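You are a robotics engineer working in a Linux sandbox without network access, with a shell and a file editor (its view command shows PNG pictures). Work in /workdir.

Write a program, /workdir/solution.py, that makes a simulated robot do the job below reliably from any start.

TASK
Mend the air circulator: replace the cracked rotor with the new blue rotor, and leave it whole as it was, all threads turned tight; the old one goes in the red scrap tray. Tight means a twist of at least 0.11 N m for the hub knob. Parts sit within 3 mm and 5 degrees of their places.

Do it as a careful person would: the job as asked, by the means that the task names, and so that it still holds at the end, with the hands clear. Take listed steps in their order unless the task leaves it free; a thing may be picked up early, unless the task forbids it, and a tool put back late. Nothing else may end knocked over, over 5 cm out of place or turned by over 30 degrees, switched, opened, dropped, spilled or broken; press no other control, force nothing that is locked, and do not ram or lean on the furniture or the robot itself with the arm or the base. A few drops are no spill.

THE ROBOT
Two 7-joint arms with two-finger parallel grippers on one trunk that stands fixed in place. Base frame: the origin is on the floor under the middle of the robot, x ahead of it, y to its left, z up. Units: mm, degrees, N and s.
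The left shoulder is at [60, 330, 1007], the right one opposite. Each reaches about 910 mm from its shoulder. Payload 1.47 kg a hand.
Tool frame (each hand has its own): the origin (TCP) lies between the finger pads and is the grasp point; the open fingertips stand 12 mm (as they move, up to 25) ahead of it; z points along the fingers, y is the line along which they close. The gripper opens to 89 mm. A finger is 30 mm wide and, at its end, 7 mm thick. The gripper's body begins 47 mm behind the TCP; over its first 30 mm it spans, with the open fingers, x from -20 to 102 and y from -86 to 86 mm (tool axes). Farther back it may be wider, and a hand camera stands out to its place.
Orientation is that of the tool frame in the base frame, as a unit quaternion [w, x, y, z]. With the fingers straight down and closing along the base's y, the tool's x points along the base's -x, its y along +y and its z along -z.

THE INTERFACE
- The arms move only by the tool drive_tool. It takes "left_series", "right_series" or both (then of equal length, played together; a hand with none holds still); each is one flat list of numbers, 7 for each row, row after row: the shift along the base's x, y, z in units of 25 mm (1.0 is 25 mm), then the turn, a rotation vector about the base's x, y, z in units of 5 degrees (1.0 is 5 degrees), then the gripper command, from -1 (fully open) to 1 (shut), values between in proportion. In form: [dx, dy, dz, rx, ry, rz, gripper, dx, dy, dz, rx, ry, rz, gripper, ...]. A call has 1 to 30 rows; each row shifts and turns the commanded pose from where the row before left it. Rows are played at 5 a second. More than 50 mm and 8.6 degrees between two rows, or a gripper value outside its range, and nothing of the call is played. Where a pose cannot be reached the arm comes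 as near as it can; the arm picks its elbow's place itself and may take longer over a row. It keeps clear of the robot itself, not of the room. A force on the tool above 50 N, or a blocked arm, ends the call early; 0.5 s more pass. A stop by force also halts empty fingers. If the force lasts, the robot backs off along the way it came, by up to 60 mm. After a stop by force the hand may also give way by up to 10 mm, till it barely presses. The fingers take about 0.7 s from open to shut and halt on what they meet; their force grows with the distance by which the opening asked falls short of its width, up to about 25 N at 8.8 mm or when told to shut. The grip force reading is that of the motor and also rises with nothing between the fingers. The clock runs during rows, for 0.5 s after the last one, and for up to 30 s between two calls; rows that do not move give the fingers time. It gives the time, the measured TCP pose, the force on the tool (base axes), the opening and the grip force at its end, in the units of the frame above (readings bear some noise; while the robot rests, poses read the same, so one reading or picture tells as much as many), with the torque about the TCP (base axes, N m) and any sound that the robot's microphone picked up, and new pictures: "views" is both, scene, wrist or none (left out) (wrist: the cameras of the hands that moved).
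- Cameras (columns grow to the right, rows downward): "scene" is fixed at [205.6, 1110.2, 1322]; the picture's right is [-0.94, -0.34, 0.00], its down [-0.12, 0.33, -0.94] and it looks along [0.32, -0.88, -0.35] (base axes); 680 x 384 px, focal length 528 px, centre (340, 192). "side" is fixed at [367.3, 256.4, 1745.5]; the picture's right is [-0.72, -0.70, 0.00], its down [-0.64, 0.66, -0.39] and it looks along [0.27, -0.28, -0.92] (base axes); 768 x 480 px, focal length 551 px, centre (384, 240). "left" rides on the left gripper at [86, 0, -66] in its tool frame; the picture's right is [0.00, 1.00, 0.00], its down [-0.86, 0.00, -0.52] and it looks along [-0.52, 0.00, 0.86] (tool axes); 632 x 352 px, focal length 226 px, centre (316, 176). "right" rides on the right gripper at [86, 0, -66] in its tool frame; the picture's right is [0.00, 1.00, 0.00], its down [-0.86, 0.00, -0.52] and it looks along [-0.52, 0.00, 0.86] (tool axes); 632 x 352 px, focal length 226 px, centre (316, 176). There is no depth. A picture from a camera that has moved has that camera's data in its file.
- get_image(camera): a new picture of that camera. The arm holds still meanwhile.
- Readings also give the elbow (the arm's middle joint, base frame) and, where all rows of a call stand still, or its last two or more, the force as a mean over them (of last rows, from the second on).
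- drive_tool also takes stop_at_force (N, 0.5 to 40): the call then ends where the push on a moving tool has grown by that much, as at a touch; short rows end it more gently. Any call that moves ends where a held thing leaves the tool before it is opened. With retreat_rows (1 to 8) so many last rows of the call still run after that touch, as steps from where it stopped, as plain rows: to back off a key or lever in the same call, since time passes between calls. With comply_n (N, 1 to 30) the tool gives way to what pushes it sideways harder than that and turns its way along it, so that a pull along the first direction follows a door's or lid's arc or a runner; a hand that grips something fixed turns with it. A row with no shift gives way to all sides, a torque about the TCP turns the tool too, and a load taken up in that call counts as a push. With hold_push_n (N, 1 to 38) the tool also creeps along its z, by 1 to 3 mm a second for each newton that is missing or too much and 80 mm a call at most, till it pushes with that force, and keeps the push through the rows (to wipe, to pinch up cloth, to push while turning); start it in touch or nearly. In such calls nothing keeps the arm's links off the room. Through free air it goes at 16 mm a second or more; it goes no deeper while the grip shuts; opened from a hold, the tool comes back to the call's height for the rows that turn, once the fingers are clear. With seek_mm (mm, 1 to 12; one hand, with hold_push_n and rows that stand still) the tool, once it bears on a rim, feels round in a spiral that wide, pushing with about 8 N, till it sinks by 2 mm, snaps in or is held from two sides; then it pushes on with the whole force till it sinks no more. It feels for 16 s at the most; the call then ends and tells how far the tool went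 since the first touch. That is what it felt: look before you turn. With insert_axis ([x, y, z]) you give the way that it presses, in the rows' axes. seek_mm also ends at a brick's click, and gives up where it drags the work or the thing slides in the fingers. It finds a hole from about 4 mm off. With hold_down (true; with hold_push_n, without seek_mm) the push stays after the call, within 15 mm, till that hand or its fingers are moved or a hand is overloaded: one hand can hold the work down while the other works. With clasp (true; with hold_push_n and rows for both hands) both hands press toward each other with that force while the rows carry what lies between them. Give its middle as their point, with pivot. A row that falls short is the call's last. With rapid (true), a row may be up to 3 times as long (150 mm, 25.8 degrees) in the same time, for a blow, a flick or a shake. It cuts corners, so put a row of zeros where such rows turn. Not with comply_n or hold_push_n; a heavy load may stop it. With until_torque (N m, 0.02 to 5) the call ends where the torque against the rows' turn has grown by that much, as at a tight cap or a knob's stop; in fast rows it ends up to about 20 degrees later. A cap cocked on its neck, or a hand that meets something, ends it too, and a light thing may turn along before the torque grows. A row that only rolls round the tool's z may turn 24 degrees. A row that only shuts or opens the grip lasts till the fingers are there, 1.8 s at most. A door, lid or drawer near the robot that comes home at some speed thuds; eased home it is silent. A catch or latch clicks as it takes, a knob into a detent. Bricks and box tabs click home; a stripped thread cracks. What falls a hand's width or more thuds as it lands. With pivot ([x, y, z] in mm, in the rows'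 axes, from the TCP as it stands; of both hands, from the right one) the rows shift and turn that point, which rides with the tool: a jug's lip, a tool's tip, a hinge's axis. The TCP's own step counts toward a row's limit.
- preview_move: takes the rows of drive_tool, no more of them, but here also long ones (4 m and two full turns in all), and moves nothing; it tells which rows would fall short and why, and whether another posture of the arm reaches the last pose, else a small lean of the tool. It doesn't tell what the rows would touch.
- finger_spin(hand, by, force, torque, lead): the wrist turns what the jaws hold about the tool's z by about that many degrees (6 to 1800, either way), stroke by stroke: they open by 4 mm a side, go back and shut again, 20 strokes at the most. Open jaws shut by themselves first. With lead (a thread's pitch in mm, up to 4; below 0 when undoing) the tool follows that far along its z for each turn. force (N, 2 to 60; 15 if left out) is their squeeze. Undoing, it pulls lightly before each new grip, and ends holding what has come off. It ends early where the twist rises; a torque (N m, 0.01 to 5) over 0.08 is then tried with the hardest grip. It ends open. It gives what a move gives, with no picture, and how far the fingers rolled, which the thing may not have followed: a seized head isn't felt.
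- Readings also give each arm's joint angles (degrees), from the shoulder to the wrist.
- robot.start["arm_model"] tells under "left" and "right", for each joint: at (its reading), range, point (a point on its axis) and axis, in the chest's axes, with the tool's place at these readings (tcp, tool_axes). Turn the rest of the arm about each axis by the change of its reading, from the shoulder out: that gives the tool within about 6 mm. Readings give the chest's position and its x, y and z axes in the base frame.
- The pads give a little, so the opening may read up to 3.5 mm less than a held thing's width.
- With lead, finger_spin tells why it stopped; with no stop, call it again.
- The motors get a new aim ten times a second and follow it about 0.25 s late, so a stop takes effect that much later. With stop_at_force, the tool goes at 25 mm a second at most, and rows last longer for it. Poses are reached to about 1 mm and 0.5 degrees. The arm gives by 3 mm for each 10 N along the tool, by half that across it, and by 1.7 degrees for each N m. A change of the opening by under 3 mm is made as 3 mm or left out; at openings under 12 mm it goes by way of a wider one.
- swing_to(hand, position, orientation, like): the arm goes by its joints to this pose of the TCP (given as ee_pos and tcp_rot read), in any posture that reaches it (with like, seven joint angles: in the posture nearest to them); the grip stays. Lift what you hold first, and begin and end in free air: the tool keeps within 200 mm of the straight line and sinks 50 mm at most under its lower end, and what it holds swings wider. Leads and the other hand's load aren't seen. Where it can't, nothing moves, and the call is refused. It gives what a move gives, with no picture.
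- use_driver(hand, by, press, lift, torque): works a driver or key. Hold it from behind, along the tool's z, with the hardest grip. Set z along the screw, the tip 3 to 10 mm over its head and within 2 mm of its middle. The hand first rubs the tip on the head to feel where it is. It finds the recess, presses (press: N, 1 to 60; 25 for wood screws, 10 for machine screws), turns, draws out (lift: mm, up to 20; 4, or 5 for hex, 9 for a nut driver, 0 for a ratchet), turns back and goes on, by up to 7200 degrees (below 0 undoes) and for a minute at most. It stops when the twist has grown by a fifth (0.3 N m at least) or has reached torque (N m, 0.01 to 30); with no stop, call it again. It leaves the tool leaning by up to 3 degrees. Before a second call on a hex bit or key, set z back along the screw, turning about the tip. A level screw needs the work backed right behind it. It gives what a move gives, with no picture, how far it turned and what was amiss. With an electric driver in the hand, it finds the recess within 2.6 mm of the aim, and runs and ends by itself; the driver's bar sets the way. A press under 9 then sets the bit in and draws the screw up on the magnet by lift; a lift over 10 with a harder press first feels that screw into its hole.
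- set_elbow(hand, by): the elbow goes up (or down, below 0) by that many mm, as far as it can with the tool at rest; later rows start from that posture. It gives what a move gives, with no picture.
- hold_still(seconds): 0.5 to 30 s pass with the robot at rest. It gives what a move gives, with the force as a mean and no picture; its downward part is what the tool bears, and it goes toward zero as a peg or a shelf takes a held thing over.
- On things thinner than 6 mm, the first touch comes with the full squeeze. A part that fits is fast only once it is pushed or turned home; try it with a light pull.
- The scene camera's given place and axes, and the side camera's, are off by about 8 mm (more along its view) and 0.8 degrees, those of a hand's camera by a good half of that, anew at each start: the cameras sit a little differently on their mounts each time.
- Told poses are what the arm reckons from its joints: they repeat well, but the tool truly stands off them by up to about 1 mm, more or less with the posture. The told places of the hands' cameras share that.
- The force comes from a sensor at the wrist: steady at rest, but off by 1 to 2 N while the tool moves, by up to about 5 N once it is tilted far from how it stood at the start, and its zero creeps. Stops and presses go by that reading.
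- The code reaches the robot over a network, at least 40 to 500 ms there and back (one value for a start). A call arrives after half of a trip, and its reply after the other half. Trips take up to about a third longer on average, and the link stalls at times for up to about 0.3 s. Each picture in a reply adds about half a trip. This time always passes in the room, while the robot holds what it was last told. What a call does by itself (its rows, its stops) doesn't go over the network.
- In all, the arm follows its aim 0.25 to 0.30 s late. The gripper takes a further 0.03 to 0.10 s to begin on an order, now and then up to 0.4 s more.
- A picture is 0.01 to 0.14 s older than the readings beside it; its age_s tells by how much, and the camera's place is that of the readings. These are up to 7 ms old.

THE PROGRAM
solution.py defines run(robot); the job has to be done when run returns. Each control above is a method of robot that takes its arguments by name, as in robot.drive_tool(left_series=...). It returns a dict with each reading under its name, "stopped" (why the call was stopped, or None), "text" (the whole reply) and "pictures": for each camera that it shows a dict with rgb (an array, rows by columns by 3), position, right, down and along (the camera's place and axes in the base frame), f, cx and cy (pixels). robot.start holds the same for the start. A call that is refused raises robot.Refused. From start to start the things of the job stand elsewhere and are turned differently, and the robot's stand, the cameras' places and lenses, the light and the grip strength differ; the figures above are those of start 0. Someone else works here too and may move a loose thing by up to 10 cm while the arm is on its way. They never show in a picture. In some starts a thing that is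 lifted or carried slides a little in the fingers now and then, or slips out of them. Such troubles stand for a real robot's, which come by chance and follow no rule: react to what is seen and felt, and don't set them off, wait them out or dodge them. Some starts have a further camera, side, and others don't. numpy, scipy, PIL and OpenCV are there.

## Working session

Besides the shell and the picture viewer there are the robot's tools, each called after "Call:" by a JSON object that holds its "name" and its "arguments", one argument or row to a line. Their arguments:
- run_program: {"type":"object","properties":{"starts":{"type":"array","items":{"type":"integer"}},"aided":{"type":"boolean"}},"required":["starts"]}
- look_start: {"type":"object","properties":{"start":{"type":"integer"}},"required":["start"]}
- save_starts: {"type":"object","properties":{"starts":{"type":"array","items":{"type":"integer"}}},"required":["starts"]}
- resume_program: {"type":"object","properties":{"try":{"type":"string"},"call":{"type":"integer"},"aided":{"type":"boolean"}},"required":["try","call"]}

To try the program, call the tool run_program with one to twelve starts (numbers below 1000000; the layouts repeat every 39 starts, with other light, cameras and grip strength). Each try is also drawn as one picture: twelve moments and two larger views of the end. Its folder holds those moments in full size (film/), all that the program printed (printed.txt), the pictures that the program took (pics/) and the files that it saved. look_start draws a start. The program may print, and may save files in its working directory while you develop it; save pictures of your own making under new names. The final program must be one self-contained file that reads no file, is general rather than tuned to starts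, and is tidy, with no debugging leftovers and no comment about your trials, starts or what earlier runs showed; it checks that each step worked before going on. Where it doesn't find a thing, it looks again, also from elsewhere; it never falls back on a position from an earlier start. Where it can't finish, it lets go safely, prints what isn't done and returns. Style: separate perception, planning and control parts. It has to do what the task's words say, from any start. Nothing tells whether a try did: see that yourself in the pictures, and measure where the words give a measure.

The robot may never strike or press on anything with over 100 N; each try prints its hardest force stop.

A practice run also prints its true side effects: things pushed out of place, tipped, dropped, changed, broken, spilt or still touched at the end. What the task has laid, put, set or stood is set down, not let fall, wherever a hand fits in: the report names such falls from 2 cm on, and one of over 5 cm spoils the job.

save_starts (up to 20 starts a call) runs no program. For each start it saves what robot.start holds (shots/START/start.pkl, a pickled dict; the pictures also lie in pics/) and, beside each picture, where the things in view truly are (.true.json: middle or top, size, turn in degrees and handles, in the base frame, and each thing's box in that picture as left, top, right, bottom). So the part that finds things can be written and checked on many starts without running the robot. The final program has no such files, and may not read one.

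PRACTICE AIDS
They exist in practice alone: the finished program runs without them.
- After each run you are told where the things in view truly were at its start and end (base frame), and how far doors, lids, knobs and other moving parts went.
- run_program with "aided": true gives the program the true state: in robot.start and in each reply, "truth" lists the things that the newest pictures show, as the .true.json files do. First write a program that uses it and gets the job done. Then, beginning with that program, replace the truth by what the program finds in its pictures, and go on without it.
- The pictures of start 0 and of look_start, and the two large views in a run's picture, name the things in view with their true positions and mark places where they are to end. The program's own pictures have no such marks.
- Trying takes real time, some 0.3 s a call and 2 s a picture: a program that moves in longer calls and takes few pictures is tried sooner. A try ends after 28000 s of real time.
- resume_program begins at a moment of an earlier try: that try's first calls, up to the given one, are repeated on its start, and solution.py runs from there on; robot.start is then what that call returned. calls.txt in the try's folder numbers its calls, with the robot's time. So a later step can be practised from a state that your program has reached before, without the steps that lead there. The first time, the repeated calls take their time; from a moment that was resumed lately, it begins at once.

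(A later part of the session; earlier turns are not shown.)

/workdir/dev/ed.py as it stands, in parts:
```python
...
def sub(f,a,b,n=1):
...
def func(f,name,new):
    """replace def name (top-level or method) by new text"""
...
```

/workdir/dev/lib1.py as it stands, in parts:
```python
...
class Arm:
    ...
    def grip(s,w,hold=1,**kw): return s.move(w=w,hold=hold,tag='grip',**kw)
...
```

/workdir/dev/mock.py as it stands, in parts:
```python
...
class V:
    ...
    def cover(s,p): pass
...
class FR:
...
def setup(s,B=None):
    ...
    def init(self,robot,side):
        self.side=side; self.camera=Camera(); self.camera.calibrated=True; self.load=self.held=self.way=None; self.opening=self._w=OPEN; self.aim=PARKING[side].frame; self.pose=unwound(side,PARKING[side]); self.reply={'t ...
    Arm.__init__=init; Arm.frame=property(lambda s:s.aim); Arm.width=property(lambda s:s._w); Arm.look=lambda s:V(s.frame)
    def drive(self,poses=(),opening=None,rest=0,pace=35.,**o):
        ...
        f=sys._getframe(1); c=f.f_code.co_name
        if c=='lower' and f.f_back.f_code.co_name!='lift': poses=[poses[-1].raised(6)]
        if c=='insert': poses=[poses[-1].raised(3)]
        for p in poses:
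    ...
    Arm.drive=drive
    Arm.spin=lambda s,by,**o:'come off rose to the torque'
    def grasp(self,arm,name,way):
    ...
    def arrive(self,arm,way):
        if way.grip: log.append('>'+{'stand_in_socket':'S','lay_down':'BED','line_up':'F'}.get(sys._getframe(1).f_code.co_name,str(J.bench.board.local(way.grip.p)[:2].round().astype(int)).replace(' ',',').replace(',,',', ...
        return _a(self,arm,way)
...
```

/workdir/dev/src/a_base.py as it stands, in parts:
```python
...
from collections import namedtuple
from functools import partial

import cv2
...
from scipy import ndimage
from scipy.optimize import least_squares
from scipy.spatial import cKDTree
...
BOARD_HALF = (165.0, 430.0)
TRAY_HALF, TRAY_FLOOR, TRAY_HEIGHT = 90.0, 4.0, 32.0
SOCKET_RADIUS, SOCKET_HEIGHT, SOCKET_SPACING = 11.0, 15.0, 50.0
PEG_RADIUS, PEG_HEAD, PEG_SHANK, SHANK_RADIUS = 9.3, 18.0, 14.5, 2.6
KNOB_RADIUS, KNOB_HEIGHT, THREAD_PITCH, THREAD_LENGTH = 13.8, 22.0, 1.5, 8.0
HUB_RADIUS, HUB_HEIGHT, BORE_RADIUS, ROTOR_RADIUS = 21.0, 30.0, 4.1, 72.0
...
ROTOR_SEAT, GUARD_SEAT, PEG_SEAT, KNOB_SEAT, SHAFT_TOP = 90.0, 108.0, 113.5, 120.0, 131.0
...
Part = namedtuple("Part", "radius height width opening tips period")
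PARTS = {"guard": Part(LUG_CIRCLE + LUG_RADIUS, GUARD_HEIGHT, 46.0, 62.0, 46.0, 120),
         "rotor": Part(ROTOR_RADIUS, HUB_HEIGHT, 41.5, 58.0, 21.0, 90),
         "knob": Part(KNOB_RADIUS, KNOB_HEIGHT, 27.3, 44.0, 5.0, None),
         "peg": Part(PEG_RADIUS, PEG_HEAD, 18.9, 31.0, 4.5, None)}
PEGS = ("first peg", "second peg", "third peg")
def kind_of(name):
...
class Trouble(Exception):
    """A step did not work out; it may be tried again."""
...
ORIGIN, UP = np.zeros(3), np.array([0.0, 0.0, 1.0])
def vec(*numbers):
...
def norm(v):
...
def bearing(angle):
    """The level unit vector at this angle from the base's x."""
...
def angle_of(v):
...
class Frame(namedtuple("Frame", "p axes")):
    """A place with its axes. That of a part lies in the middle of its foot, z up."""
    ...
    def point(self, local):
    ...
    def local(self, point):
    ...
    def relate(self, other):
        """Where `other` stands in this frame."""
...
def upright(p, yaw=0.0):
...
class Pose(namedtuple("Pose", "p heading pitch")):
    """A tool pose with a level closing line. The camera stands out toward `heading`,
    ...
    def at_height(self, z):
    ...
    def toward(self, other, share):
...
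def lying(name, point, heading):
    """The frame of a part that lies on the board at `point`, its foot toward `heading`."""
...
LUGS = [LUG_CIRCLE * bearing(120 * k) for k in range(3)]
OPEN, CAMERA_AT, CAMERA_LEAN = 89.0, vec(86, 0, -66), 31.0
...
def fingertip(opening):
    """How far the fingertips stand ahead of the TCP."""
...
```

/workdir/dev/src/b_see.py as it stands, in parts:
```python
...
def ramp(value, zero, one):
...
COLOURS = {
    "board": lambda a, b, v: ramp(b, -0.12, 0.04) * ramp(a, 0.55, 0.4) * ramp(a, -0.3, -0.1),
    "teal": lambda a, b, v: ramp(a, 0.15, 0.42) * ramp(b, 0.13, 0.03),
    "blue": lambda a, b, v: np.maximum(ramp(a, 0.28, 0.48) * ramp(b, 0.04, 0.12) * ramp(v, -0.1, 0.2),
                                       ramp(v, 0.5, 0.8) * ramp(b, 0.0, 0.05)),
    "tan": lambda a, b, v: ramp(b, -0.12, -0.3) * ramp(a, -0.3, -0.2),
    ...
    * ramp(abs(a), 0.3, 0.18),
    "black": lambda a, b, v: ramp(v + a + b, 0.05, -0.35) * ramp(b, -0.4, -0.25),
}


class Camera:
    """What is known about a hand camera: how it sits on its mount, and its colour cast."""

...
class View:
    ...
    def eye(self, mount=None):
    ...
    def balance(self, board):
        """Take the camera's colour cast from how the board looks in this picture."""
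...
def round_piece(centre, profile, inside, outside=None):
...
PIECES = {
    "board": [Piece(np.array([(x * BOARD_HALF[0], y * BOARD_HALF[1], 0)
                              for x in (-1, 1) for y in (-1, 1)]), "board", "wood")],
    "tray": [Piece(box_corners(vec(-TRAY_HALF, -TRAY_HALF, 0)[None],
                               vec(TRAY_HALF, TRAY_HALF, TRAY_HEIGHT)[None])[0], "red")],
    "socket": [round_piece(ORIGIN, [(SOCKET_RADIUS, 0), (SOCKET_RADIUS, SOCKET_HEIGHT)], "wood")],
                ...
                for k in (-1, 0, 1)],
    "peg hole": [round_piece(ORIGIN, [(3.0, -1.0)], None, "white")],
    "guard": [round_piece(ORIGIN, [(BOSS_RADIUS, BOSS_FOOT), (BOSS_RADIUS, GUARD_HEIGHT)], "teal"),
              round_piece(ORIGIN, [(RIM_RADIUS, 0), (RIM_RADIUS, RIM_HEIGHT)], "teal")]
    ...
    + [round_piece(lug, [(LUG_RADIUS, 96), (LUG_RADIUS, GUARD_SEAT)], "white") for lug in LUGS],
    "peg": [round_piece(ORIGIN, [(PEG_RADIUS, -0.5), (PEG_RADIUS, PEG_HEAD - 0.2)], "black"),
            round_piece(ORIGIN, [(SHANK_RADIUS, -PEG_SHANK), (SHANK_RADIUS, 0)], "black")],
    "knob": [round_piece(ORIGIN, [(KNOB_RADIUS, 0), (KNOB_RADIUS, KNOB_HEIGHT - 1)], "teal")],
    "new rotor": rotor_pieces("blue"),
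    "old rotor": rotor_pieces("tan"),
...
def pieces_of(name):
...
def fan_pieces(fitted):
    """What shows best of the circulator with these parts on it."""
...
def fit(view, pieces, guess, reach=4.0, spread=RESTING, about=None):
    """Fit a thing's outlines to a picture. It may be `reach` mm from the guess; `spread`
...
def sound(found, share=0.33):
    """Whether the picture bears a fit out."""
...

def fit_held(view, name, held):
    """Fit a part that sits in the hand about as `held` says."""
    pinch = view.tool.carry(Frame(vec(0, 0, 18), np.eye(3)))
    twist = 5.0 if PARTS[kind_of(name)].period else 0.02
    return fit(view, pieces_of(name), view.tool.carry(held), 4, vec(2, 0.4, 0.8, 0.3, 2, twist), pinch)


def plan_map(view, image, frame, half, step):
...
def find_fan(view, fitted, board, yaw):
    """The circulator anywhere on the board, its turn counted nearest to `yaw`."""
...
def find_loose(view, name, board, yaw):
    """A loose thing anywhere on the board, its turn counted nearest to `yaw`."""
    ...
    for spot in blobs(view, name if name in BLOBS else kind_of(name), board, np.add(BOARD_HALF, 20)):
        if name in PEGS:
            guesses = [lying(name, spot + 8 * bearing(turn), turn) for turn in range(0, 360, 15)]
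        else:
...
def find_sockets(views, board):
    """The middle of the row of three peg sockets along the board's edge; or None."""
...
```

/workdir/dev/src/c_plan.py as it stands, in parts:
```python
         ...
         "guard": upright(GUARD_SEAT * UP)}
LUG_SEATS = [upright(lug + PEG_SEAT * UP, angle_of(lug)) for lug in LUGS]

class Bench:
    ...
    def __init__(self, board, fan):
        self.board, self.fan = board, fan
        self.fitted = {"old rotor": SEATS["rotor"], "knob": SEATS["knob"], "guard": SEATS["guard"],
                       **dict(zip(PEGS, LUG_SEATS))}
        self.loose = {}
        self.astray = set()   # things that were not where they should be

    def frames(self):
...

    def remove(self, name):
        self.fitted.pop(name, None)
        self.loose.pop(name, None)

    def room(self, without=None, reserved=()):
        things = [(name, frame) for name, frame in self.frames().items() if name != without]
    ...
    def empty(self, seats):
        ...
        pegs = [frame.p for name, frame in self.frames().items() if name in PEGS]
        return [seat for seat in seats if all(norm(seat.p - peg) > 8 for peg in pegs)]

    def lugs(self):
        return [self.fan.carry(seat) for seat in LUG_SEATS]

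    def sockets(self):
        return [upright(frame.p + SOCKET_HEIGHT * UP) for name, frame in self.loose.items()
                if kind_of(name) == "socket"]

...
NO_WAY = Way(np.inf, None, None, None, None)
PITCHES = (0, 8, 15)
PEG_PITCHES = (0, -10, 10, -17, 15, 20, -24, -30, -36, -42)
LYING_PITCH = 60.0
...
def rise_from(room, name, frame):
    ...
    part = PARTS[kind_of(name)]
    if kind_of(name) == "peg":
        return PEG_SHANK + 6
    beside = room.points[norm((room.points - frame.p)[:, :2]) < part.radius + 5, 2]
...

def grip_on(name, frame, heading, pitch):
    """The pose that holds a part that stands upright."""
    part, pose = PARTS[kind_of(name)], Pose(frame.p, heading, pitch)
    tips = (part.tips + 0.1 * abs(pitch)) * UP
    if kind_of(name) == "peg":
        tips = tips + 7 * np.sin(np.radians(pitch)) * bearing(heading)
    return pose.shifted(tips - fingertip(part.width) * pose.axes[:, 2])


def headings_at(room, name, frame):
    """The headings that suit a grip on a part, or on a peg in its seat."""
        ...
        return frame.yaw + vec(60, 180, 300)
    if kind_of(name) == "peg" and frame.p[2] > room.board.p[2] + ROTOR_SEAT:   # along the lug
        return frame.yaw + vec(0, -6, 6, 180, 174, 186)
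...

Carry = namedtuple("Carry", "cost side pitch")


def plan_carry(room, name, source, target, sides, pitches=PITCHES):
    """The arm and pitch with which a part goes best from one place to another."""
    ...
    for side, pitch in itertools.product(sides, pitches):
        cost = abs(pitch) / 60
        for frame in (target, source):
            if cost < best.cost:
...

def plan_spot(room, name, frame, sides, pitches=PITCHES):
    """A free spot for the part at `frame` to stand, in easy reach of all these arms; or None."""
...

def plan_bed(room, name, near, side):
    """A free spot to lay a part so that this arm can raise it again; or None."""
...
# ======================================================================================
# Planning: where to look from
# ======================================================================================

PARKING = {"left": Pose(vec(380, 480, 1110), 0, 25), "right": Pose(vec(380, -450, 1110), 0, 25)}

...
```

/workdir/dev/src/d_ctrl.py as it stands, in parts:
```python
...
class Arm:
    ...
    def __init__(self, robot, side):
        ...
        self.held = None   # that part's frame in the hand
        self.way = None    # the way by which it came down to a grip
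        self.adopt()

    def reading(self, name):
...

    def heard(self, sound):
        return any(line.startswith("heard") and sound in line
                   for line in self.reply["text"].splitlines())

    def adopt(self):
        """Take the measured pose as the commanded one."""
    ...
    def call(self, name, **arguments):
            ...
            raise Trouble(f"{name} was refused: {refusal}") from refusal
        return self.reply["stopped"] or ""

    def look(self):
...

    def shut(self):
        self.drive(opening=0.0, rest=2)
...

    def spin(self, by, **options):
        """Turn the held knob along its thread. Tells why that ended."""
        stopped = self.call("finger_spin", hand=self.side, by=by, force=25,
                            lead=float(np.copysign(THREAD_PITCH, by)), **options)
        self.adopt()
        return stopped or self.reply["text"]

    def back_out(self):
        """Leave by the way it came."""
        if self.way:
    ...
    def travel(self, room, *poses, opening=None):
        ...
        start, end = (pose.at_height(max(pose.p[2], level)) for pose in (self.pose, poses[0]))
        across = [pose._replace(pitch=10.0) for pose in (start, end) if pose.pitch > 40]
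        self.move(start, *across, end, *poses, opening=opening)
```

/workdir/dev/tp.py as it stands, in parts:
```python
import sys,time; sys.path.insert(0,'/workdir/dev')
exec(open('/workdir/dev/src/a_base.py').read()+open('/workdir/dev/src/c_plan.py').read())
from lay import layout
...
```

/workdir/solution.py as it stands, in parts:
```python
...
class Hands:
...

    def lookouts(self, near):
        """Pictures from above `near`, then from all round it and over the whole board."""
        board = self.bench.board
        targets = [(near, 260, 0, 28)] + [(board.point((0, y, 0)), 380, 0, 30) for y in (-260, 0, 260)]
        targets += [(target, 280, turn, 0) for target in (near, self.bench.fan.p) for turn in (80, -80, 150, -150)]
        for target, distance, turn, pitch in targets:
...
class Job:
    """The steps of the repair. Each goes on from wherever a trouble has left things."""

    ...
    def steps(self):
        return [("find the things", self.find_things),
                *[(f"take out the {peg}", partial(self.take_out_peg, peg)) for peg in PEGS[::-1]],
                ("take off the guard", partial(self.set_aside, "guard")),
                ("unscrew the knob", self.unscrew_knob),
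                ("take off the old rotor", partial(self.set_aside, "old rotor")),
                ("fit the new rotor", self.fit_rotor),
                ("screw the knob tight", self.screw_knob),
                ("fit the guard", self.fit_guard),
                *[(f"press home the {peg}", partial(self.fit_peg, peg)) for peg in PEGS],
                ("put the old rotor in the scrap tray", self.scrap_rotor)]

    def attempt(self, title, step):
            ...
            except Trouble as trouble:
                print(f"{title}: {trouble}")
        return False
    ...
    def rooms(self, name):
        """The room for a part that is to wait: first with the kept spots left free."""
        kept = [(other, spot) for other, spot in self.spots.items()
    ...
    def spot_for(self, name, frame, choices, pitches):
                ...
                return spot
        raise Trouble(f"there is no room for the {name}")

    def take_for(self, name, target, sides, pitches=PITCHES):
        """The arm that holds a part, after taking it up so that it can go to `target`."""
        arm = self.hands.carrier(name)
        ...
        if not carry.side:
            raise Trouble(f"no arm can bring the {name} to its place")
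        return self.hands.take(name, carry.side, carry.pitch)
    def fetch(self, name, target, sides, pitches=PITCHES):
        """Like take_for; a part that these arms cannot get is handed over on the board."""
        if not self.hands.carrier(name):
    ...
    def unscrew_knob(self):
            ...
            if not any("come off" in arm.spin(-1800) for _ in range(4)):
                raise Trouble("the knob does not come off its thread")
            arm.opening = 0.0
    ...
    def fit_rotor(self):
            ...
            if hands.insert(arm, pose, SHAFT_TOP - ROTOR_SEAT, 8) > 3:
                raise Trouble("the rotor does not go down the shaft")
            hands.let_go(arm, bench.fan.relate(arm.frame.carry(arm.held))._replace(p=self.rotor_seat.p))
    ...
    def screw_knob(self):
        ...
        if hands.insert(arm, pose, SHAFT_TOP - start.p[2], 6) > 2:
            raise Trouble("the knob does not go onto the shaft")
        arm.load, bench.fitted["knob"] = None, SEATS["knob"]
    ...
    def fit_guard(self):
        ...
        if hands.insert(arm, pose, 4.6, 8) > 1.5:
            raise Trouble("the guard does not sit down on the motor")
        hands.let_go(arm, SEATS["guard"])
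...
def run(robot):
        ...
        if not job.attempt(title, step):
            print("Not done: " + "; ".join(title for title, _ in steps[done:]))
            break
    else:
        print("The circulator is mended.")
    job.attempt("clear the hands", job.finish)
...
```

View /workdir/dev/m1.png

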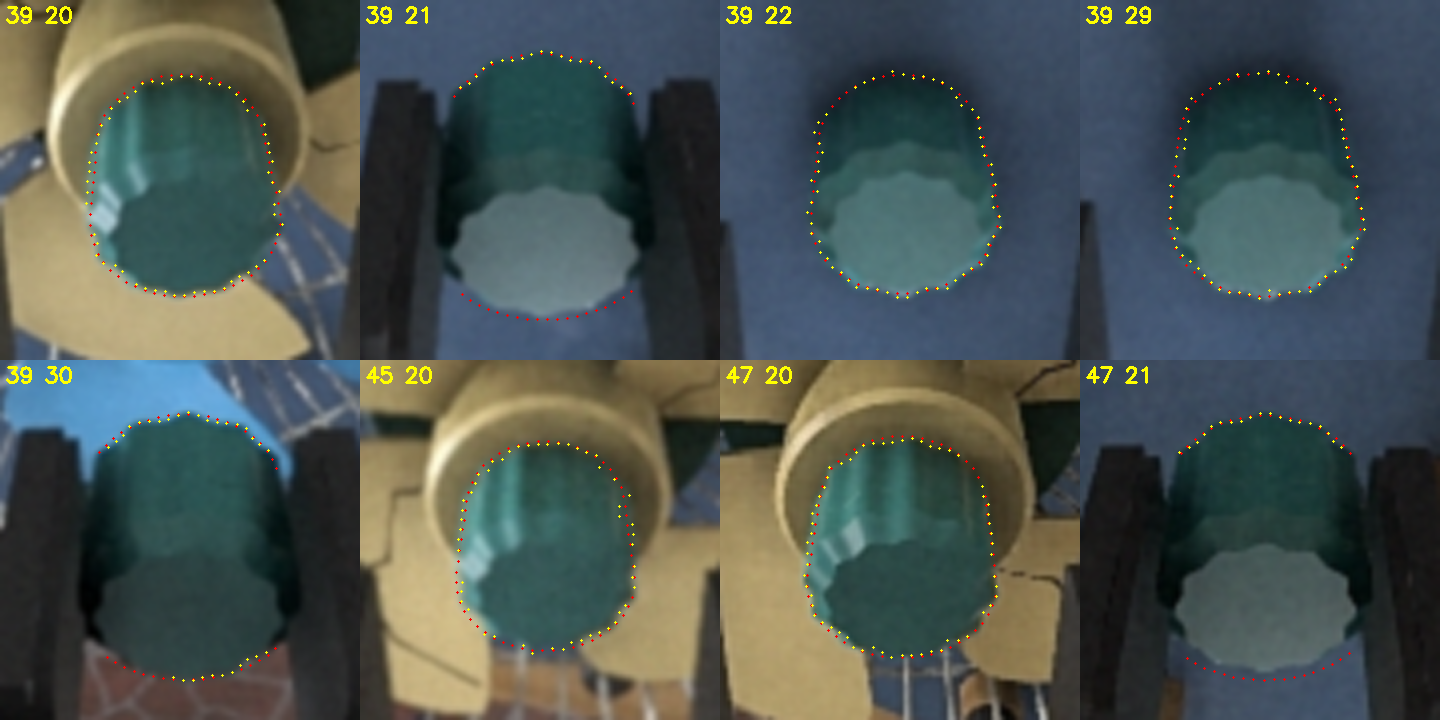

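```bash
cd /workdir/dev; python - <<'E'
from ed import *
# ---------------- dimensions
sub('a_base.py','KNOB_RADIUS, KNOB_HEIGHT, THREAD_PITCH, THREAD_LENGTH = 13.8, 22.0, 1.5, 8.0','KNOB_RADIUS, KNOB_HEIGHT, THREAD_PITCH, THREAD_LENGTH = 13.5, 22.0, 1.5, 8.0')
sub('a_base.py','PEG_RADIUS, PEG_HEAD, PEG_SHANK, SHANK_RADIUS = 9.3, 18.0, 14.5, 2.6','PEG_RADIUS, PEG_HEAD, PEG_SHANK, SHANK_RADIUS, PEG_CATCH = 9.3, 18.0, 14.5, 2.6, 4.0')
sub('a_base.py','from scipy.optimize import least_squares','from scipy.optimize import least_squares, linear_sum_assignment')
sub('a_base.py','GUARD_HEIGHT, 46.0, 62.0, 46.0, 120)','GUARD_HEIGHT, 46.0, 62.0, 45.0, 120)')
# ---------------- perception
sub('b_see.py','''    "black": lambda a, b, v: ramp(v + a + b, 0.05, -0.35) * ramp(b, -0.4, -0.25),
''','''    "black": lambda a, b, v: ramp(v + a + b, 0.05, -0.35) * ramp(b, -0.4, -0.25),
    "shiny black": lambda a, b, v: np.maximum(
        COLOURS["black"](a, b, v), ramp(abs(a + b - 0.04), 0.2, 0.1) * ramp(v, 0.55, 0.3)),
    "shiny teal": lambda a, b, v: np.maximum(
        COLOURS["teal"](a, b, v), ramp(a - b, 0.06, 0.14) * ramp(a, 0.05, 0.12)),
''')
sub('b_see.py','''    "peg hole": [round_piece(ORIGIN, [(3.0, -1.0)], None, "white")],
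''','')
sub('b_see.py','(PEG_RADIUS, PEG_HEAD - 0.2)], "black"),','(PEG_RADIUS, PEG_HEAD - 0.2)], "shiny black"),')
sub('b_see.py','[(KNOB_RADIUS, 0), (KNOB_RADIUS, KNOB_HEIGHT - 1)], "teal")]','[(KNOB_RADIUS, 0), (KNOB_RADIUS, 18.5), (11, KNOB_HEIGHT)], "shiny teal")]')
# ---------------- planning
sub('c_plan.py','''        self.astray = set()   # things that were not where they should be
''','''        self.slack = set()    # fitted parts that are not fast yet
        self.astray = set()   # things that may not be where they should be
''')
sub('c_plan.py','''        self.loose.pop(name, None)
''','''        self.loose.pop(name, None)
        self.slack.discard(name)
''')
sub('c_plan.py','''        return [seat for seat in seats if all(norm(seat.p - peg) > 8 for peg in pegs)]

    def lugs(self):
        return [self.fan.carry(seat) for seat in LUG_SEATS]
''','''        return [seat for seat in seats if all(norm(seat.p - peg) > 8 for peg in pegs)]

    def lugs(self):
        return [self.fan.carry(seat) for seat in LUG_SEATS.values()]

    def tray_floor(self):
        return self.loose["tray"].carry(upright(TRAY_FLOOR * UP))
''')
sub('c_plan.py','LUG_SEATS = [upright(lug + PEG_SEAT * UP, angle_of(lug)) for lug in LUGS]','LUG_SEATS = {peg: upright(lug + PEG_SEAT * UP, angle_of(lug)) for peg, lug in zip(PEGS, LUGS)}')
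sub('c_plan.py','''"guard": SEATS["guard"],
                       **dict(zip(PEGS, LUG_SEATS))}''','''"guard": SEATS["guard"],
                       **LUG_SEATS}''')
sub('c_plan.py','PITCHES = (0, 8, 15)\nPEG_PITCHES = (0, -10, 10, -17, 15, 20, -24, -30, -36, -42)','PITCHES = (0, 8, 14, 20)\nPEG_PITCHES = np.array([0, -10, 10, -17, 15, 20, -24, -30, -36, -42])')
func('c_plan.py','grip_on','''
def grip_on(name, frame, heading, pitch):
    """The pose that holds a part that stands upright. Leaning fingers take it nearer to
    their low corner, and so much higher that this corner stays clear."""
    part, pose = PARTS[kind_of(name)], Pose(frame.p, heading, pitch)
    lean = np.sin(np.radians(pitch))
    up, ahead = (6.2, 7.0) if name in PEGS else (12.0, 18.0)
    tips = (part.tips + up * abs(lean)) * UP + ahead * lean * bearing(heading)
    return pose.shifted(tips - fingertip(part.width) * pose.axes[:, 2])
''')
sub('c_plan.py','''    if kind_of(name) == "peg":
        return PEG_SHANK + 6''','''    if name in PEGS:
        return PEG_SHANK + 6''')
sub('c_plan.py','if kind_of(name) == "peg" and frame.p[2]','if name in PEGS and frame.p[2]')
sub('c_plan.py','''        cost = abs(pitch) / 60
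        for frame in (target, source):''','''        cost = (pitch / 25) ** 2
        for frame in (target, source):''')
func('c_plan.py','plan_spot','''
def plan_spot(room, name, frame, sides, pitches=PITCHES, getting_there=lambda spot: 0.0):
    """A free spot for the part at `frame` to stand, from which each of these arms can take
    it again; or None. `getting_there` tells what it costs to bring the part to a spot."""
    def effort(side, spot):
        raised = upright(spot.p + 80 * UP)
        return min(pitch / 30 + strain(side, grip_on(name, raised, outward(side, spot.p), pitch))
                   for pitch in pitches)

    yaws = frame.yaw + (vec(0, -30, 30, 60) if name == "guard" else vec(0))
    spots = [(cost + sum(effort(side, spot) for side in sides), spot)
             for cost, spot in free_spots(room, name, frame.p, yaws)[:600]]
    best, least = None, np.inf
    for cost, spot in sorted(spots, key=lambda pair: pair[0])[:60]:
        for side in sides:
            if cost + 0.2 < least:
                cost += plan_carry(room, name, spot, spot, [side], pitches).cost / 2
        if cost + 0.2 < least:
            cost += getting_there(spot)
        if cost + 0.2 < least:
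            best, least = spot, cost
    return best


def peg_costs(side, room, peg, frame):
    """What it costs to hold a peg at `frame` with each pitch, counted as it would be with
    the peg upright."""
    if frame.tilt > 45:
        return np.where(PEG_PITCHES == LYING_PITCH - 90, way_to_raise(side, room, peg, frame).cost, np.inf)
    return np.array([way_to_grip(side, room, peg, frame, pitch).cost + abs(pitch) / 120
                     for pitch in PEG_PITCHES])


def match_pegs(sources, targets):
    """Share the targets out among the sources, both given by their peg costs. Gives the
    index pairs that can do without a detour, the hardest first."""
    if not targets:
        return []
    costs = (np.array(sources)[:, None] + np.array(targets)).min(axis=2)
    pairs = zip(*linear_sum_assignment(np.minimum(costs, DETOUR)))
    return sorted((pair for pair in pairs if costs[pair] < DETOUR), key=lambda pair: -costs[pair])
''')
sub('c_plan.py','''Carry = namedtuple("Carry", "cost side pitch")
''','''Carry = namedtuple("Carry", "cost side pitch")
DETOUR = 2.6   # from this cost on, a part is better put down and taken anew on its way
''')
sub('c_plan.py','''PARKING = {''','''def way_across(side, start, end):
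    """The poses between two high ones: the hand turns on the way, or at the easier end."""
    def worst(via):
        return max(strain(side, a.toward(b, share))
                   for a, b in ((start, via), (via, end)) for share in (0.25, 0.5, 0.75, 1))

    steep = [pose._replace(pitch=10.0) for pose in (start, end) if pose.pitch > 40]
    start, end = (unwound(side, pose._replace(pitch=10.0) if pose.pitch > 40 else pose)
                  for pose in (start, end))
    vias = [start.toward(end, 0.5), end._replace(p=start.p), start._replace(p=end.p)]
    return [start, min(vias, key=lambda via: max(worst(via), 0.7)), end]


PARKING = {''')
sub('c_plan.py','''    steep = [pose._replace(pitch=10.0) for pose in (start, end) if pose.pitch > 40]
''','')
sub('c_plan.py','# Planning: where to look from','# Planning: travel, and where to look from')
# ---------------- control
sub('d_ctrl.py','''        across = [pose._replace(pitch=10.0) for pose in (start, end) if pose.pitch > 40]
        self.move(start, *across, end, *poses, opening=opening)''','''        self.move(start, *way_across(self.side, start, end), end, *poses, opening=opening)''')
func('d_ctrl.py','move','''
    def move(self, *poses, opening=None, within=2.0):
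        """Go through free air, and make up for what the arm is off at the end."""
        self.drive(poses, opening, rest=2)
        for _ in range(2):
            if norm(self.frame.p - self.aim.p) > within:
                self.aim = self.frame
                self.drive(poses[-1:], rest=2)
        off = self.frame.p - self.aim.p
        if norm(off) > 4:
            self.adopt()
            raise Trouble(f"the {self.side} arm does not get to its pose")
        self.aim = self.aim._replace(p=self.aim.p + 0.3 * off)
''')
sub('d_ctrl.py','''    def heard(self, sound):
        return any(line.startswith("heard") and sound in line
                   for line in self.reply["text"].splitlines())

''','')
sub('d_ctrl.py','''        self.way = None    # the way by which it came down to a grip
''','''        self.way = None    # the way by which it came down to a grip
        self.heard = ""    # the sounds of its calls
''')
sub('d_ctrl.py','''        return self.reply["stopped"] or ""
''','''        self.heard += "".join(line for line in self.reply["text"].splitlines() if line.startswith("heard"))
        return self.reply["stopped"] or ""
''')
sub('d_ctrl.py','''    def shut(self):''','''    def press_home(self, force):
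        """Press, yielding sideways, and ease off again."""
        self.press(force, comply_n=2)
        if force > 10:
            self.drive(rest=4, hold_push_n=2, insert_axis=[0, 0, -1])

    def shut(self):''')
E
cat > src/e_skill.py <<'E'


# ======================================================================================
# Control: finding, taking and putting things
# ======================================================================================

SURVEY = [("right", Pose(vec(430, -250, 1130), 0, 35)), ("left", Pose(vec(380, 380, 1130), 0, 35)),
          ("right", Pose(vec(430, -50, 1130), 0, 35))]
SURVEY_SHIFTS = (vec(0, 0, 0), vec(-60, -70, 0), vec(50, 40, -30))
ROUND_ABOUT = ((0, 28), (75, 10), (145, 5), (-75, 10), (-145, 5))   # turns and pitches


def best_of(fits, share=0.33):
    """The frame of the best sound fit; or None."""
    fits = [found for found in fits if sound(found, share)]
    return max(fits, key=lambda found: found.share * found.count).frame if fits else None


class Hands:
    """Both arms at the bench. One works at a time, the other waits out of its way."""

    def __init__(self, robot):
        self.arms = {side: Arm(robot, side) for side in SHOULDERS}
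        self.bench = None
        self.survey_shifts = itertools.cycle(SURVEY_SHIFTS)

    # ---------------------------------------------------------------- getting started

    def survey(self):
        """Find the board and what stands on it. Gives the side of the arm that reaches the
        circulator best; its camera is calibrated."""
        shift, far_views = next(self.survey_shifts), []
        for side, pose in SURVEY:
            self.arms[side].swing(pose.shifted(shift))
            far_views.append(self.arms[side].look())
        board = find_board(far_views)
        if not board:
            raise Trouble("the job board is not in sight")
        for view in far_views:
            view.balance(board)
        board = fit(far_views[-1], PIECES["board"], board, 15, vec(20, 20, 20, 0.02, 0.02, 5)).frame
        bench = Bench(board, None)
        bench.fan = best_of((found for view in far_views
                             for found in find_fan(view, bench.fitted, board, 0)), 0.2)
        if not bench.fan:
            raise Trouble("the circulator is not in sight")
        self.bench, guard = bench, bench.frames()["guard"]
        side = plan_carry(bench.room("guard"), "guard", guard, guard, SHOULDERS).side
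        if not side:
            raise Trouble("the circulator is out of reach")
        arm = self.use(side)
        own = [view for view in far_views if view.camera is arm.camera]
        self.calibrate_at_fan(arm, own)
        bench.board = fit(own[-1], PIECES["board"], bench.board, 15).frame._replace(
            axes=board.axes) if False else bench.board
        for name in ("new rotor", "tray"):
            frames = (best_of(found for view in views for found in find_loose(view, name, bench.board, 0))
                      for views in (own, far_views))
            frame = next(filter(None, frames), None)
            if frame:
                bench.loose[name] = bench.on_board(frame)
            else:
                bench.astray.add(name)
        return side

    def views_round(self, arm, target, distance):
        room = self.bench.room()
        for turn, pitch in ROUND_ABOUT:
            pose = view_pose(arm.side, room, target, distance, turn, pitch)
            if pose:
                arm.travel(room, pose, opening=OPEN)
                yield arm.look()

    def calibrate_at_fan(self, arm, far_views):
        """Calibrate a camera on the circulator, and with it place the board and its sockets."""
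        bench = self.bench
        views = list(self.views_round(arm, bench.fan.point(SHAFT_TOP * UP), 230))
        others = list(far_views)
        row = find_sockets(views + others, bench.board)
        if not row:   # the circulator may hide them: look from the board's near edge
            edge = bench.board.point((30 - BOARD_HALF[0], bench.board.local(bench.fan.p)[1], 0))
            others += self.views_round(arm, edge, 300)
            row = find_sockets(views + others, bench.board)
        things = [(fan_pieces(bench.fitted), bench.fan)] + ([(PIECES["sockets"], row)] if row else [])
        sightings = [(view, index) for index in range(len(things)) for view in views + others]
        frames, shares = calibrate(arm.camera, sightings, things, 15)
        if len(views) < 3 or np.median(shares[:len(views)]) < 0.35:
            raise Trouble("the pictures of the circulator do not agree")
        arm.camera.calibrated = True
        bench.fan = upright(frames[0].p, frames[0].yaw)
        bench.board = bench.board._replace(p=vec(*bench.board.p[:2], bench.fan.p[2]))
        bench.board = bench.on_board(fit(far_views[-1], PIECES["board"], bench.board, 15).frame)
        for name, step in (("right socket", -1), ("middle socket", 0), ("left socket", 1)) if row else ():
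            bench.loose[name] = bench.on_board(frames[1].carry(upright(vec(0, SOCKET_SPACING * step, 0))))

    def calibrate_at(self, arm, name):
        frame = self.bench.frames()[name]
        views = list(self.views_round(arm, frame.point(25 * UP), 190))
        frames, shares = calibrate(arm.camera, [(view, 0) for view in views], [(pieces_of(name), frame)], 0.3)
        if len(views) < 3 or np.median(shares) < 0.35:
            arm.camera.mount = np.zeros(6)
            self.bench.astray.add(name)
            raise Trouble(f"the pictures of the {name} do not agree")
        arm.camera.calibrated = True
        if name in self.bench.loose:
            self.bench.loose[name] = frames[0]

    def use(self, side):
        """The arm on this side, with the other one parked."""
        for arm in self.arms.values():
            if arm.side != side:
                self.park(arm)
        return self.arms[side]

    def park(self, arm):
        if norm(arm.pose.p - PARKING[arm.side].p) > 20:
            arm.travel(self.bench.room(), PARKING[arm.side])

    # ---------------------------------------------------------------- seeing

    def see(self, view, name, reach=5.0):
        """Correct where a thing is from a picture; it has to be about where it was."""
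        bench = self.bench
        if name in bench.fitted or name == "motor":
            found = fit(view, fan_pieces(bench.fitted), bench.fan, reach)
            if not sound(found):
                bench.astray.add("motor")
                raise Trouble("the circulator is not where it was")
            bench.fan = bench.on_board(found.frame)
            if name in ("motor", "guard") + PEGS:
                return bench.frames()[name]
            reach = 2.5
        frame = bench.frames()[name]
        in_socket = name in PEGS and frame.tilt < 45
        found = fit(view, pieces_of(name)[:1 if in_socket else None], frame, 2.0 if in_socket else reach)
        if in_socket:   # the socket stays put, and the grip tells if the peg has gone
            return frame._replace(p=vec(*(frame.p + found.frame.p)[:2] / 2, frame.p[2])) if sound(found) else frame
        if not sound(found):
            bench.astray.add(name)
            raise Trouble(f"the {name} is not where it was")
        seen = Frame(vec(*found.frame.p[:2], frame.p[2]), found.frame.axes)
        if name in bench.loose:
            bench.loose[name] = seen
        return seen

    def see_held(self, arm):
        """Look how the load sits in the hand. Gives the picture, with the load left out."""
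        view = arm.look()
        found = fit_held(view, arm.load, arm.held)
        if sound(found, 0.33 if PARTS[kind_of(arm.load)].period else 0.5):
            arm.held = view.tool.relate(found.frame)
        view.cover(view.tool.carry(arm.held).point(SHELLS[kind_of(arm.load)]))
        return view

    def lookouts(self, near):
        """Pictures from above `near`, then over the whole board and from all round."""
        board = self.bench.board
        targets = [(near, 260, 0, 28)] + [(board.point((0, y, 0)), 380, 0, 30) for y in (-260, 0, 260)]
        targets += [(target, 280, turn, 0) for target in (near, self.bench.fan.p) for turn in (80, -80, 150, -150)]
        for target, distance, turn, pitch in targets:
            sides = sorted(self.arms, key=lambda side: norm(target - SHOULDERS[side])
                           + 250 * (not self.arms[side].camera.calibrated))
            for side in sides:
                room = self.bench.room()
                pose = None if self.arms[side].load else view_pose(side, room, target, distance, turn, pitch)
                if pose:
                    arm = self.use(side)
                    arm.travel(room, pose, opening=OPEN)
                    yield arm.look()
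                    break

    def search(self, name):
        """Look for a thing that has gone astray."""
        bench = self.bench
        last = bench.frames().get(name, bench.board)
        others = [frame.p for other, frame in bench.frames().items()
                  if other != name and kind_of(other) == kind_of(name) == "peg"]
        for view in self.lookouts(last.p):
            if name == "motor":
                frame = best_of(find_fan(view, bench.fitted, bench.board, last.yaw))
                bench.fan = bench.on_board(frame or bench.fan)
            elif name in bench.fitted:
                frame = best_of([fit(view, pieces_of(name), last)])
            else:
                frame = best_of(found for found in find_loose(view, name, bench.board, last.yaw)
                                if all(norm(found.frame.p - other) > 15 for other in others))
                if frame:
                    bench.loose[name] = frame
            if frame:
                bench.astray.remove(name)
                return
        raise Trouble(f"the {name} is nowhere to be seen")

    def recover(self):
        """After a trouble: note what a hand has lost, and take the hands out of the work."""
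        for arm in self.arms.values():
            if arm.load and arm.width < PARTS[kind_of(arm.load)].width / 2:
                self.bench.loose[arm.load] = self.bench.on_board(arm.frame.carry(arm.held))
                self.bench.astray.add(arm.load)
                arm.load = None
            if not arm.load and arm.opening == 0:
                arm.open(max(arm.width + 12, 30))
            arm.back_out()

    # ---------------------------------------------------------------- taking

    def carrier(self, name):
        return next((arm for arm in self.arms.values() if arm.load == name), None)

    def grasp(self, arm, name, way):
        """Come down this way, look once more, and shut the fingers on a part."""
        if not way.grip:
            raise Trouble(f"the {arm.side} hand cannot get at the {name}")
        part, room, planned = PARTS[kind_of(name)], self.bench.room(), self.bench.frames()[name]
        over = 26 if planned.tilt > 45 else part.height - part.tips + 7
        arm.travel(room, way.high, way.aside, opening=part.opening)
        arm.way = way
        if arm.drive([way.free, way.grip.raised(over)], pace=5.0, stop_at_force=8):
            self.bench.astray.add(name)
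            raise Trouble(f"something is in the way of the hand at the {name}")
        seen = self.see(arm.look(), name, 8)
        arm.way = way = way.shifted(seen.p - planned.p)
        arm.move(way.grip.raised(over))
        if arm.drive([way.grip], pace=4.0, stop_at_force=5):
            self.bench.astray.add(name)
            raise Trouble(f"the fingers have come down on something at the {name}")
        before = arm.frame
        arm.shut()
        if abs(arm.width - part.width) > 3:
            self.bench.astray.add(name)
            raise Trouble(f"the fingers have not got the {name}")
        held = before.relate(seen)
        arm.held = held._replace(p=held.p - vec(0, held.point(part.height / 2 * UP)[1], 0))

    def lift(self, arm, name):
        """Draw the gripped part straight up till it is free."""
        start, stuck = arm.pose, False
        try:
            stuck = arm.drive([start.at_height(arm.way.free.p[2])], pace=5.0, stop_at_force=16)
        finally:
            if not stuck:
                self.bench.remove(name)
                arm.load = name
        if stuck:
            arm.lower(start)
            raise Trouble(f"the {name} does not come free")

    def take(self, name, side, pitch):
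        """Take up a part so that, with the part upright, the hand has this pitch."""
        arm = self.use(side)
        if not arm.camera.calibrated:
            self.calibrate_at(arm, name)
        room, frame = self.bench.room(name), self.bench.frames()[name]
        self.grasp(arm, name, way_to_raise(side, room, name, frame) if frame.tilt > 45
                   else way_to_grip(side, room, name, frame, pitch))
        self.lift(arm, name)
        return arm

    # ---------------------------------------------------------------- putting

    def arrive(self, arm, way):
        """Bring the load down this way, as far as `aside`."""
        if not way.grip:
            raise Trouble(f"the {arm.side} hand cannot get the {arm.load} to its place")
        self.use(arm.side).travel(self.bench.room(), way.high, way.aside)
        arm.way = way

    def let_go(self, arm, name, place, fitted=False):
        """Open the hand on a part that is at `place`, or fitted at that seat."""
        (self.bench.fitted if fitted else self.bench.loose)[name] = place
        arm.load = None
        arm.open(PARTS[kind_of(name)].opening)
        arm.move(arm.pose.raised(26))

    def set_down(self, arm, spot):
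        """Stand the load on the board or in the tray."""
        bench, name = self.bench, arm.load
        way = way_to_put(arm.side, bench.room(), name, arm.held, spot, 360 if name == "guard" else None)
        self.arrive(arm, way)
        yaw = way.grip.frame.carry(arm.held).yaw
        view = self.see_held(arm)
        if spot.p[2] > bench.board.p[2] + TRAY_FLOOR / 2:
            self.see(view, "tray", 12)
            spot = bench.tray_floor()
        spot = upright(spot.p, yaw)
        pose = self.hover(arm, spot)
        if not arm.lower(pose.raised(-8), 3.0) or arm.pose.p[2] > pose.p[2] + 8:
            bench.astray |= {"new rotor", "old rotor", "guard", "knob"} & set(bench.loose)
            raise Trouble(f"the {name} does not come to stand")
        self.let_go(arm, name, spot)
        self.see(arm.look(), name)

    def lay_down(self, arm, bed):
        """Lay the load on its side, and look where it has come to rest."""
        name = arm.load
        way = way_to_lay(arm.side, self.bench.room(), name, arm.held, bed)
        self.arrive(arm, way)
        arm.move(way.free)
        if not arm.lower(way.grip.raised(-8), 3.0):
            raise Trouble(f"the {name} does not come down on the board")
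        self.bench.astray.add(name)
        self.let_go(arm, name, bed)
        self.search(name)

    def hover(self, arm, target):
        """Bring the load straight over `target`. Gives the pose that has it there."""
        pose = holding(arm.held, target)
        arm.way = way = arm.way.shifted(pose.p - arm.way.grip.p)
        arm.move(pose.shifted(way.free.p - way.grip.p))
        return pose

    def line_up(self, arm, seat, period):
        """Bring the load over a seat on the circulator. Gives the pose that seats it."""
        bench, name = self.bench, arm.load
        way = way_to_put(arm.side, bench.room(), name, arm.held, bench.fan.carry(seat), period)
        self.arrive(arm, way)
        turn = way.grip.frame.carry(arm.held).yaw - bench.fan.yaw
        view = self.see_held(arm)
        if name != "guard":   # the guard hides the motor
            self.see(view, "motor")
        return self.hover(arm, upright(bench.fan.carry(seat).p, bench.fan.yaw + turn))

    def insert(self, arm, pose, entry, force=8.0):
        """Feed the load into or onto its seat, which it meets `entry` mm above `pose`.
        Gives how many mm short of it the load is left."""
        def short():
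            return arm.frame.p[2] - pose.p[2]

        arm.move(pose.raised(min(entry + 5, arm.pose.p[2] - pose.p[2])), within=1.0)
        touched = arm.drive([pose.raised(-4)], pace=2.0, stop_at_force=4)
        if touched and short() > entry - 2:
            arm.press(8, seek_mm=4)
        if short() < entry - 2 and (touched and short() > 1.0 or force > 10):
            arm.press_home(force)
        return short()

    def stand_in_socket(self, arm, socket):
        name, room = arm.load, self.bench.room()
        way = way_to_put(arm.side, room, name, arm.held, socket, None)
        self.arrive(arm, way)
        yaw = way.grip.frame.carry(arm.held).yaw
        found = fit(self.see_held(arm), PIECES["socket"], upright(socket.p - SOCKET_HEIGHT * UP), 4)
        socket = upright(vec(*(found.frame if sound(found, 0.5) else socket).p[:2], socket.p[2]), yaw)
        if self.insert(arm, self.hover(arm, socket), PEG_SHANK) > 6:
            raise Trouble(f"the {name} does not go into the socket")
        self.let_go(arm, name, socket)
E
python - <<'E'
from ed import *
sub('e_skill.py','''        bench.board = fit(own[-1], PIECES["board"], bench.board, 15).frame._replace(
            axes=board.axes) if False else bench.board
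''','')
sub('c_plan.py','''    def remove(self, name):''','''    def on_board(self, frame):
        """The frame stood upright on the board."""
        return upright(vec(*frame.p[:2], self.board.p[2]), frame.yaw)

    def remove(self, name):''')
func('b_see.py','fit_held','''
def fit_held(view, name, held):
    """Fit a part that sits in the hand about as `held` says."""
    pinch = view.tool.carry(Frame(vec(0, 0, 18), np.eye(3)))
    spread = vec(2, 0.4, 0.4, 0.3, 1.5, 5) if PARTS[kind_of(name)].period else vec(1, 0.2, 0.4, 0.02, 0.5, 0.02)
    return fit(view, pieces_of(name), view.tool.carry(held), 4, spread, pinch)
''')
E
cat > src/f_job.py <<'E'


# ======================================================================================
# The job
# ======================================================================================

TRIES = 8
TIGHT = 0.24     # N m for the hub knob: about twice the least that counts as tight
PEG_PUSH = 20.0  # N that snap a peg home


def raised(seat, by):
    return seat._replace(p=seat.p + by * UP)


class Job:
    """The steps of the repair. Each goes on from wherever a trouble has left things."""

    def __init__(self, robot):
        self.hands = Hands(robot)
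        self.lead = None   # the side of the arm that works at the circulator
        self.kept = {}     # the spots that are kept free for old rotor and guard

    @property
    def bench(self):
        return self.hands.bench

    def steps(self):
        return [("find the things", self.find_things),
                ("take out the pegs", self.take_out_pegs),
                ("take off the guard", self.take_off_guard),
                ("unscrew the knob", self.unscrew_knob),
                ("take off the old rotor", self.take_off_rotor),
                ("fit the new rotor", self.fit_rotor),
                ("screw the knob tight", self.screw_knob),
                ("fit the guard", self.fit_guard),
                ("press the pegs home", self.fit_pegs),
                ("put the old rotor in the scrap tray", self.scrap_rotor)]

    def attempt(self, title, step):
        """Try a step till it works. After every second failure a load is put down, so that
        it is taken and seen afresh."""
        for failures in range(TRIES):
            try:
                if failures and self.lead:
                    self.hands.recover()
                    if failures % 2 == 0:
                        self.stow_loads()
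                for name in sorted(self.bench.astray) if self.lead else ():
                    self.hands.search(name)
                step()
                return True
            except Trouble as trouble:
                print(f"{title}: {trouble}")
        return False

    def finish(self):
        """Put down what the hands still hold, and take them clear of the work."""
        for step in (self.hands.recover, self.stow_loads, self.park) if self.lead else ():
            for _ in range(3):
                try:
                    step()
                    break
                except Trouble as trouble:
                    print(f"clear the hands: {trouble}")

    def park(self):
        for arm in self.hands.arms.values():
            self.hands.park(arm)

    # ---------------------------------------------------------------- where parts wait

    def find_things(self):
        self.lead = self.hands.survey()

    def keep_spots(self):
        """Keep room for the large parts before the small ones are put down."""
        bench = self.bench
        if self.way_to_tray().cost > 0.7:
            self.kept["old rotor"] = plan_spot(bench.room(), "old rotor", bench.fan, SHOULDERS)
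        self.kept["guard"] = self.spot_for("guard", [[self.lead]])

    def rooms(self, name):
        """The room for a part that is to wait: first with the kept spots left free."""
        kept = [(other, spot) for other, spot in self.kept.items()
                if spot and other != name and other in self.bench.fitted]
        return [self.bench.room(name, kept[first:]) for first in range(len(kept) + 1)]

    def spot_for(self, name, choices, movers=None):
        """A spot to which one of the `movers` can bring a part, and from which all the arms
        of one of the `choices` can take it; or None."""
        arm = self.hands.carrier(name)
        frame = arm.frame.carry(arm.held) if arm else self.bench.frames()[name]
        free = self.bench.room(name)

        def getting_there(spot):
            if arm:
                return way_to_put(arm.side, free, name, arm.held, spot, 360 if name == "guard" else None).cost
            return plan_carry(free, name, frame, spot, movers).cost if movers else 0.0

        spots = (plan_spot(room, name, self.bench.on_board(frame), sides, pitches_for(name), getting_there)
                 for sides in choices for room in self.rooms(name))
        return next(filter(None, spots), None)

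    def set_aside(self, name, choices, movers):
        spot = self.spot_for(name, choices, movers)
        if not spot:
            raise Trouble(f"there is no room for the {name}")
        self.hands.set_down(self.take_for(name, spot, movers), spot)

    def lay_aside(self, arm):
        beds = (plan_bed(room, arm.load, arm.held, arm.pose.p, self.lead) for room in self.rooms(arm.load))
        bed = next(filter(None, beds), None)
        if not bed:
            raise Trouble(f"there is no room to lay the {arm.load}")
        self.hands.lay_down(arm, bed)

    def stow_loads(self):
        for arm in self.hands.arms.values():
            if arm.load in PEGS:
                self.lay_aside(arm)
            elif arm.load:
                self.set_aside(arm.load, [[arm.side]], [arm.side])

    def take_for(self, name, target, sides, pitches=PITCHES):
        """The arm that holds a part, after taking it up so that it can go to `target`."""
        arm = self.hands.carrier(name)
        if arm:
            return arm
        carry = plan_carry(self.bench.room(name), name, self.bench.frames()[name], target, sides, pitches)
        if not carry.side:
            raise Trouble(f"no arm can bring the {name} to its place")
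        return self.hands.take(name, carry.side, carry.pitch)

    def fetch(self, name, target, sides):
        """Like take_for; a part that these arms cannot get is handed over on the board."""
        pitches = pitches_for(name)
        if not self.hands.carrier(name):
            carry = plan_carry(self.bench.room(name), name, self.bench.frames()[name], target, sides, pitches)
            if carry.cost > DETOUR:
                takers = [min(sides, key=lambda side: norm(target.p - SHOULDERS[side]))]
                self.set_aside(name, [takers], SHOULDERS)
        return self.take_for(name, target, sides, pitches)

    def way_to_tray(self):
        """How the old rotor goes from where it is into the tray, with nothing over it."""
        frames = self.bench.frames()
        room = Room(self.bench.board, [(name, frame) for name, frame in frames.items()
                                       if name != "old rotor" and name not in self.bench.fitted])
        return plan_carry(room, "old rotor", frames["old rotor"], self.bench.tray_floor(), SHOULDERS)

    # ---------------------------------------------------------------- taking apart

    def peg_costs(self, peg, frame=None):
        """The peg costs for a peg at `frame`; or else where it is now, in a hand too."""
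        arm = None if frame else self.hands.carrier(peg)
        if arm:
            return np.where(abs(PEG_PITCHES - holding(arm.held, upright(ORIGIN)).pitch) < 4, 0.0, np.inf)
        return peg_costs(self.lead, self.bench.room(peg), peg, frame or self.bench.frames()[peg])

    def take_peg(self, peg, costs):
        """The arm that holds a peg, after taking it up with the pitch that costs least."""
        return self.hands.carrier(peg) or self.hands.take(peg, self.lead, PEG_PITCHES[costs.argmin()])

    def take_out_pegs(self):
        """Each to the socket that suits it; where none does, flat onto the board."""
        bench, hands = self.bench, self.hands
        if not self.kept:
            self.keep_spots()
        while pegs := [peg for peg in PEGS if peg not in bench.loose]:
            pegs = [peg for peg in pegs if hands.carrier(peg)] or pegs
            sockets = bench.empty(bench.sockets())
            sources = [self.peg_costs(peg) for peg in pegs]
            targets = [self.peg_costs(pegs[0], socket) for socket in sockets]
            pairs = match_pegs(sources, targets)
            if pairs:
                source, target = pairs[0]
                arm = self.take_peg(pegs[source], sources[source] + targets[target])
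                hands.stand_in_socket(arm, sockets[target])
            else:
                self.lay_aside(self.take_peg(pegs[0], sources[0] + abs(PEG_PITCHES + 30) / 30))

    def take_off_guard(self):
        if "guard" not in self.bench.loose:
            self.set_aside("guard", [[self.lead]], [self.lead])

    def grip_knob(self):
        arm, bench = self.hands.use(self.lead), self.bench
        self.hands.grasp(arm, "knob", way_to_grip(arm.side, bench.room("knob"), "knob", bench.frames()["knob"], 0))
        return arm

    def spin_knob(self, arm, by, ending, **options):
        """Turn the knob till the spinning ends in this way. Tells whether it did."""
        for _ in range(4):
            before = arm.frame.p[2]
            ended = ending in arm.spin(by, **options)
            height = self.bench.fitted["knob"].p[2] + arm.frame.p[2] - before
            self.bench.fitted["knob"] = upright(np.clip(height, KNOB_SEAT, SHAFT_TOP) * UP)
            if ended:
                return True
        return False

    def spin_off_knob(self, arm):
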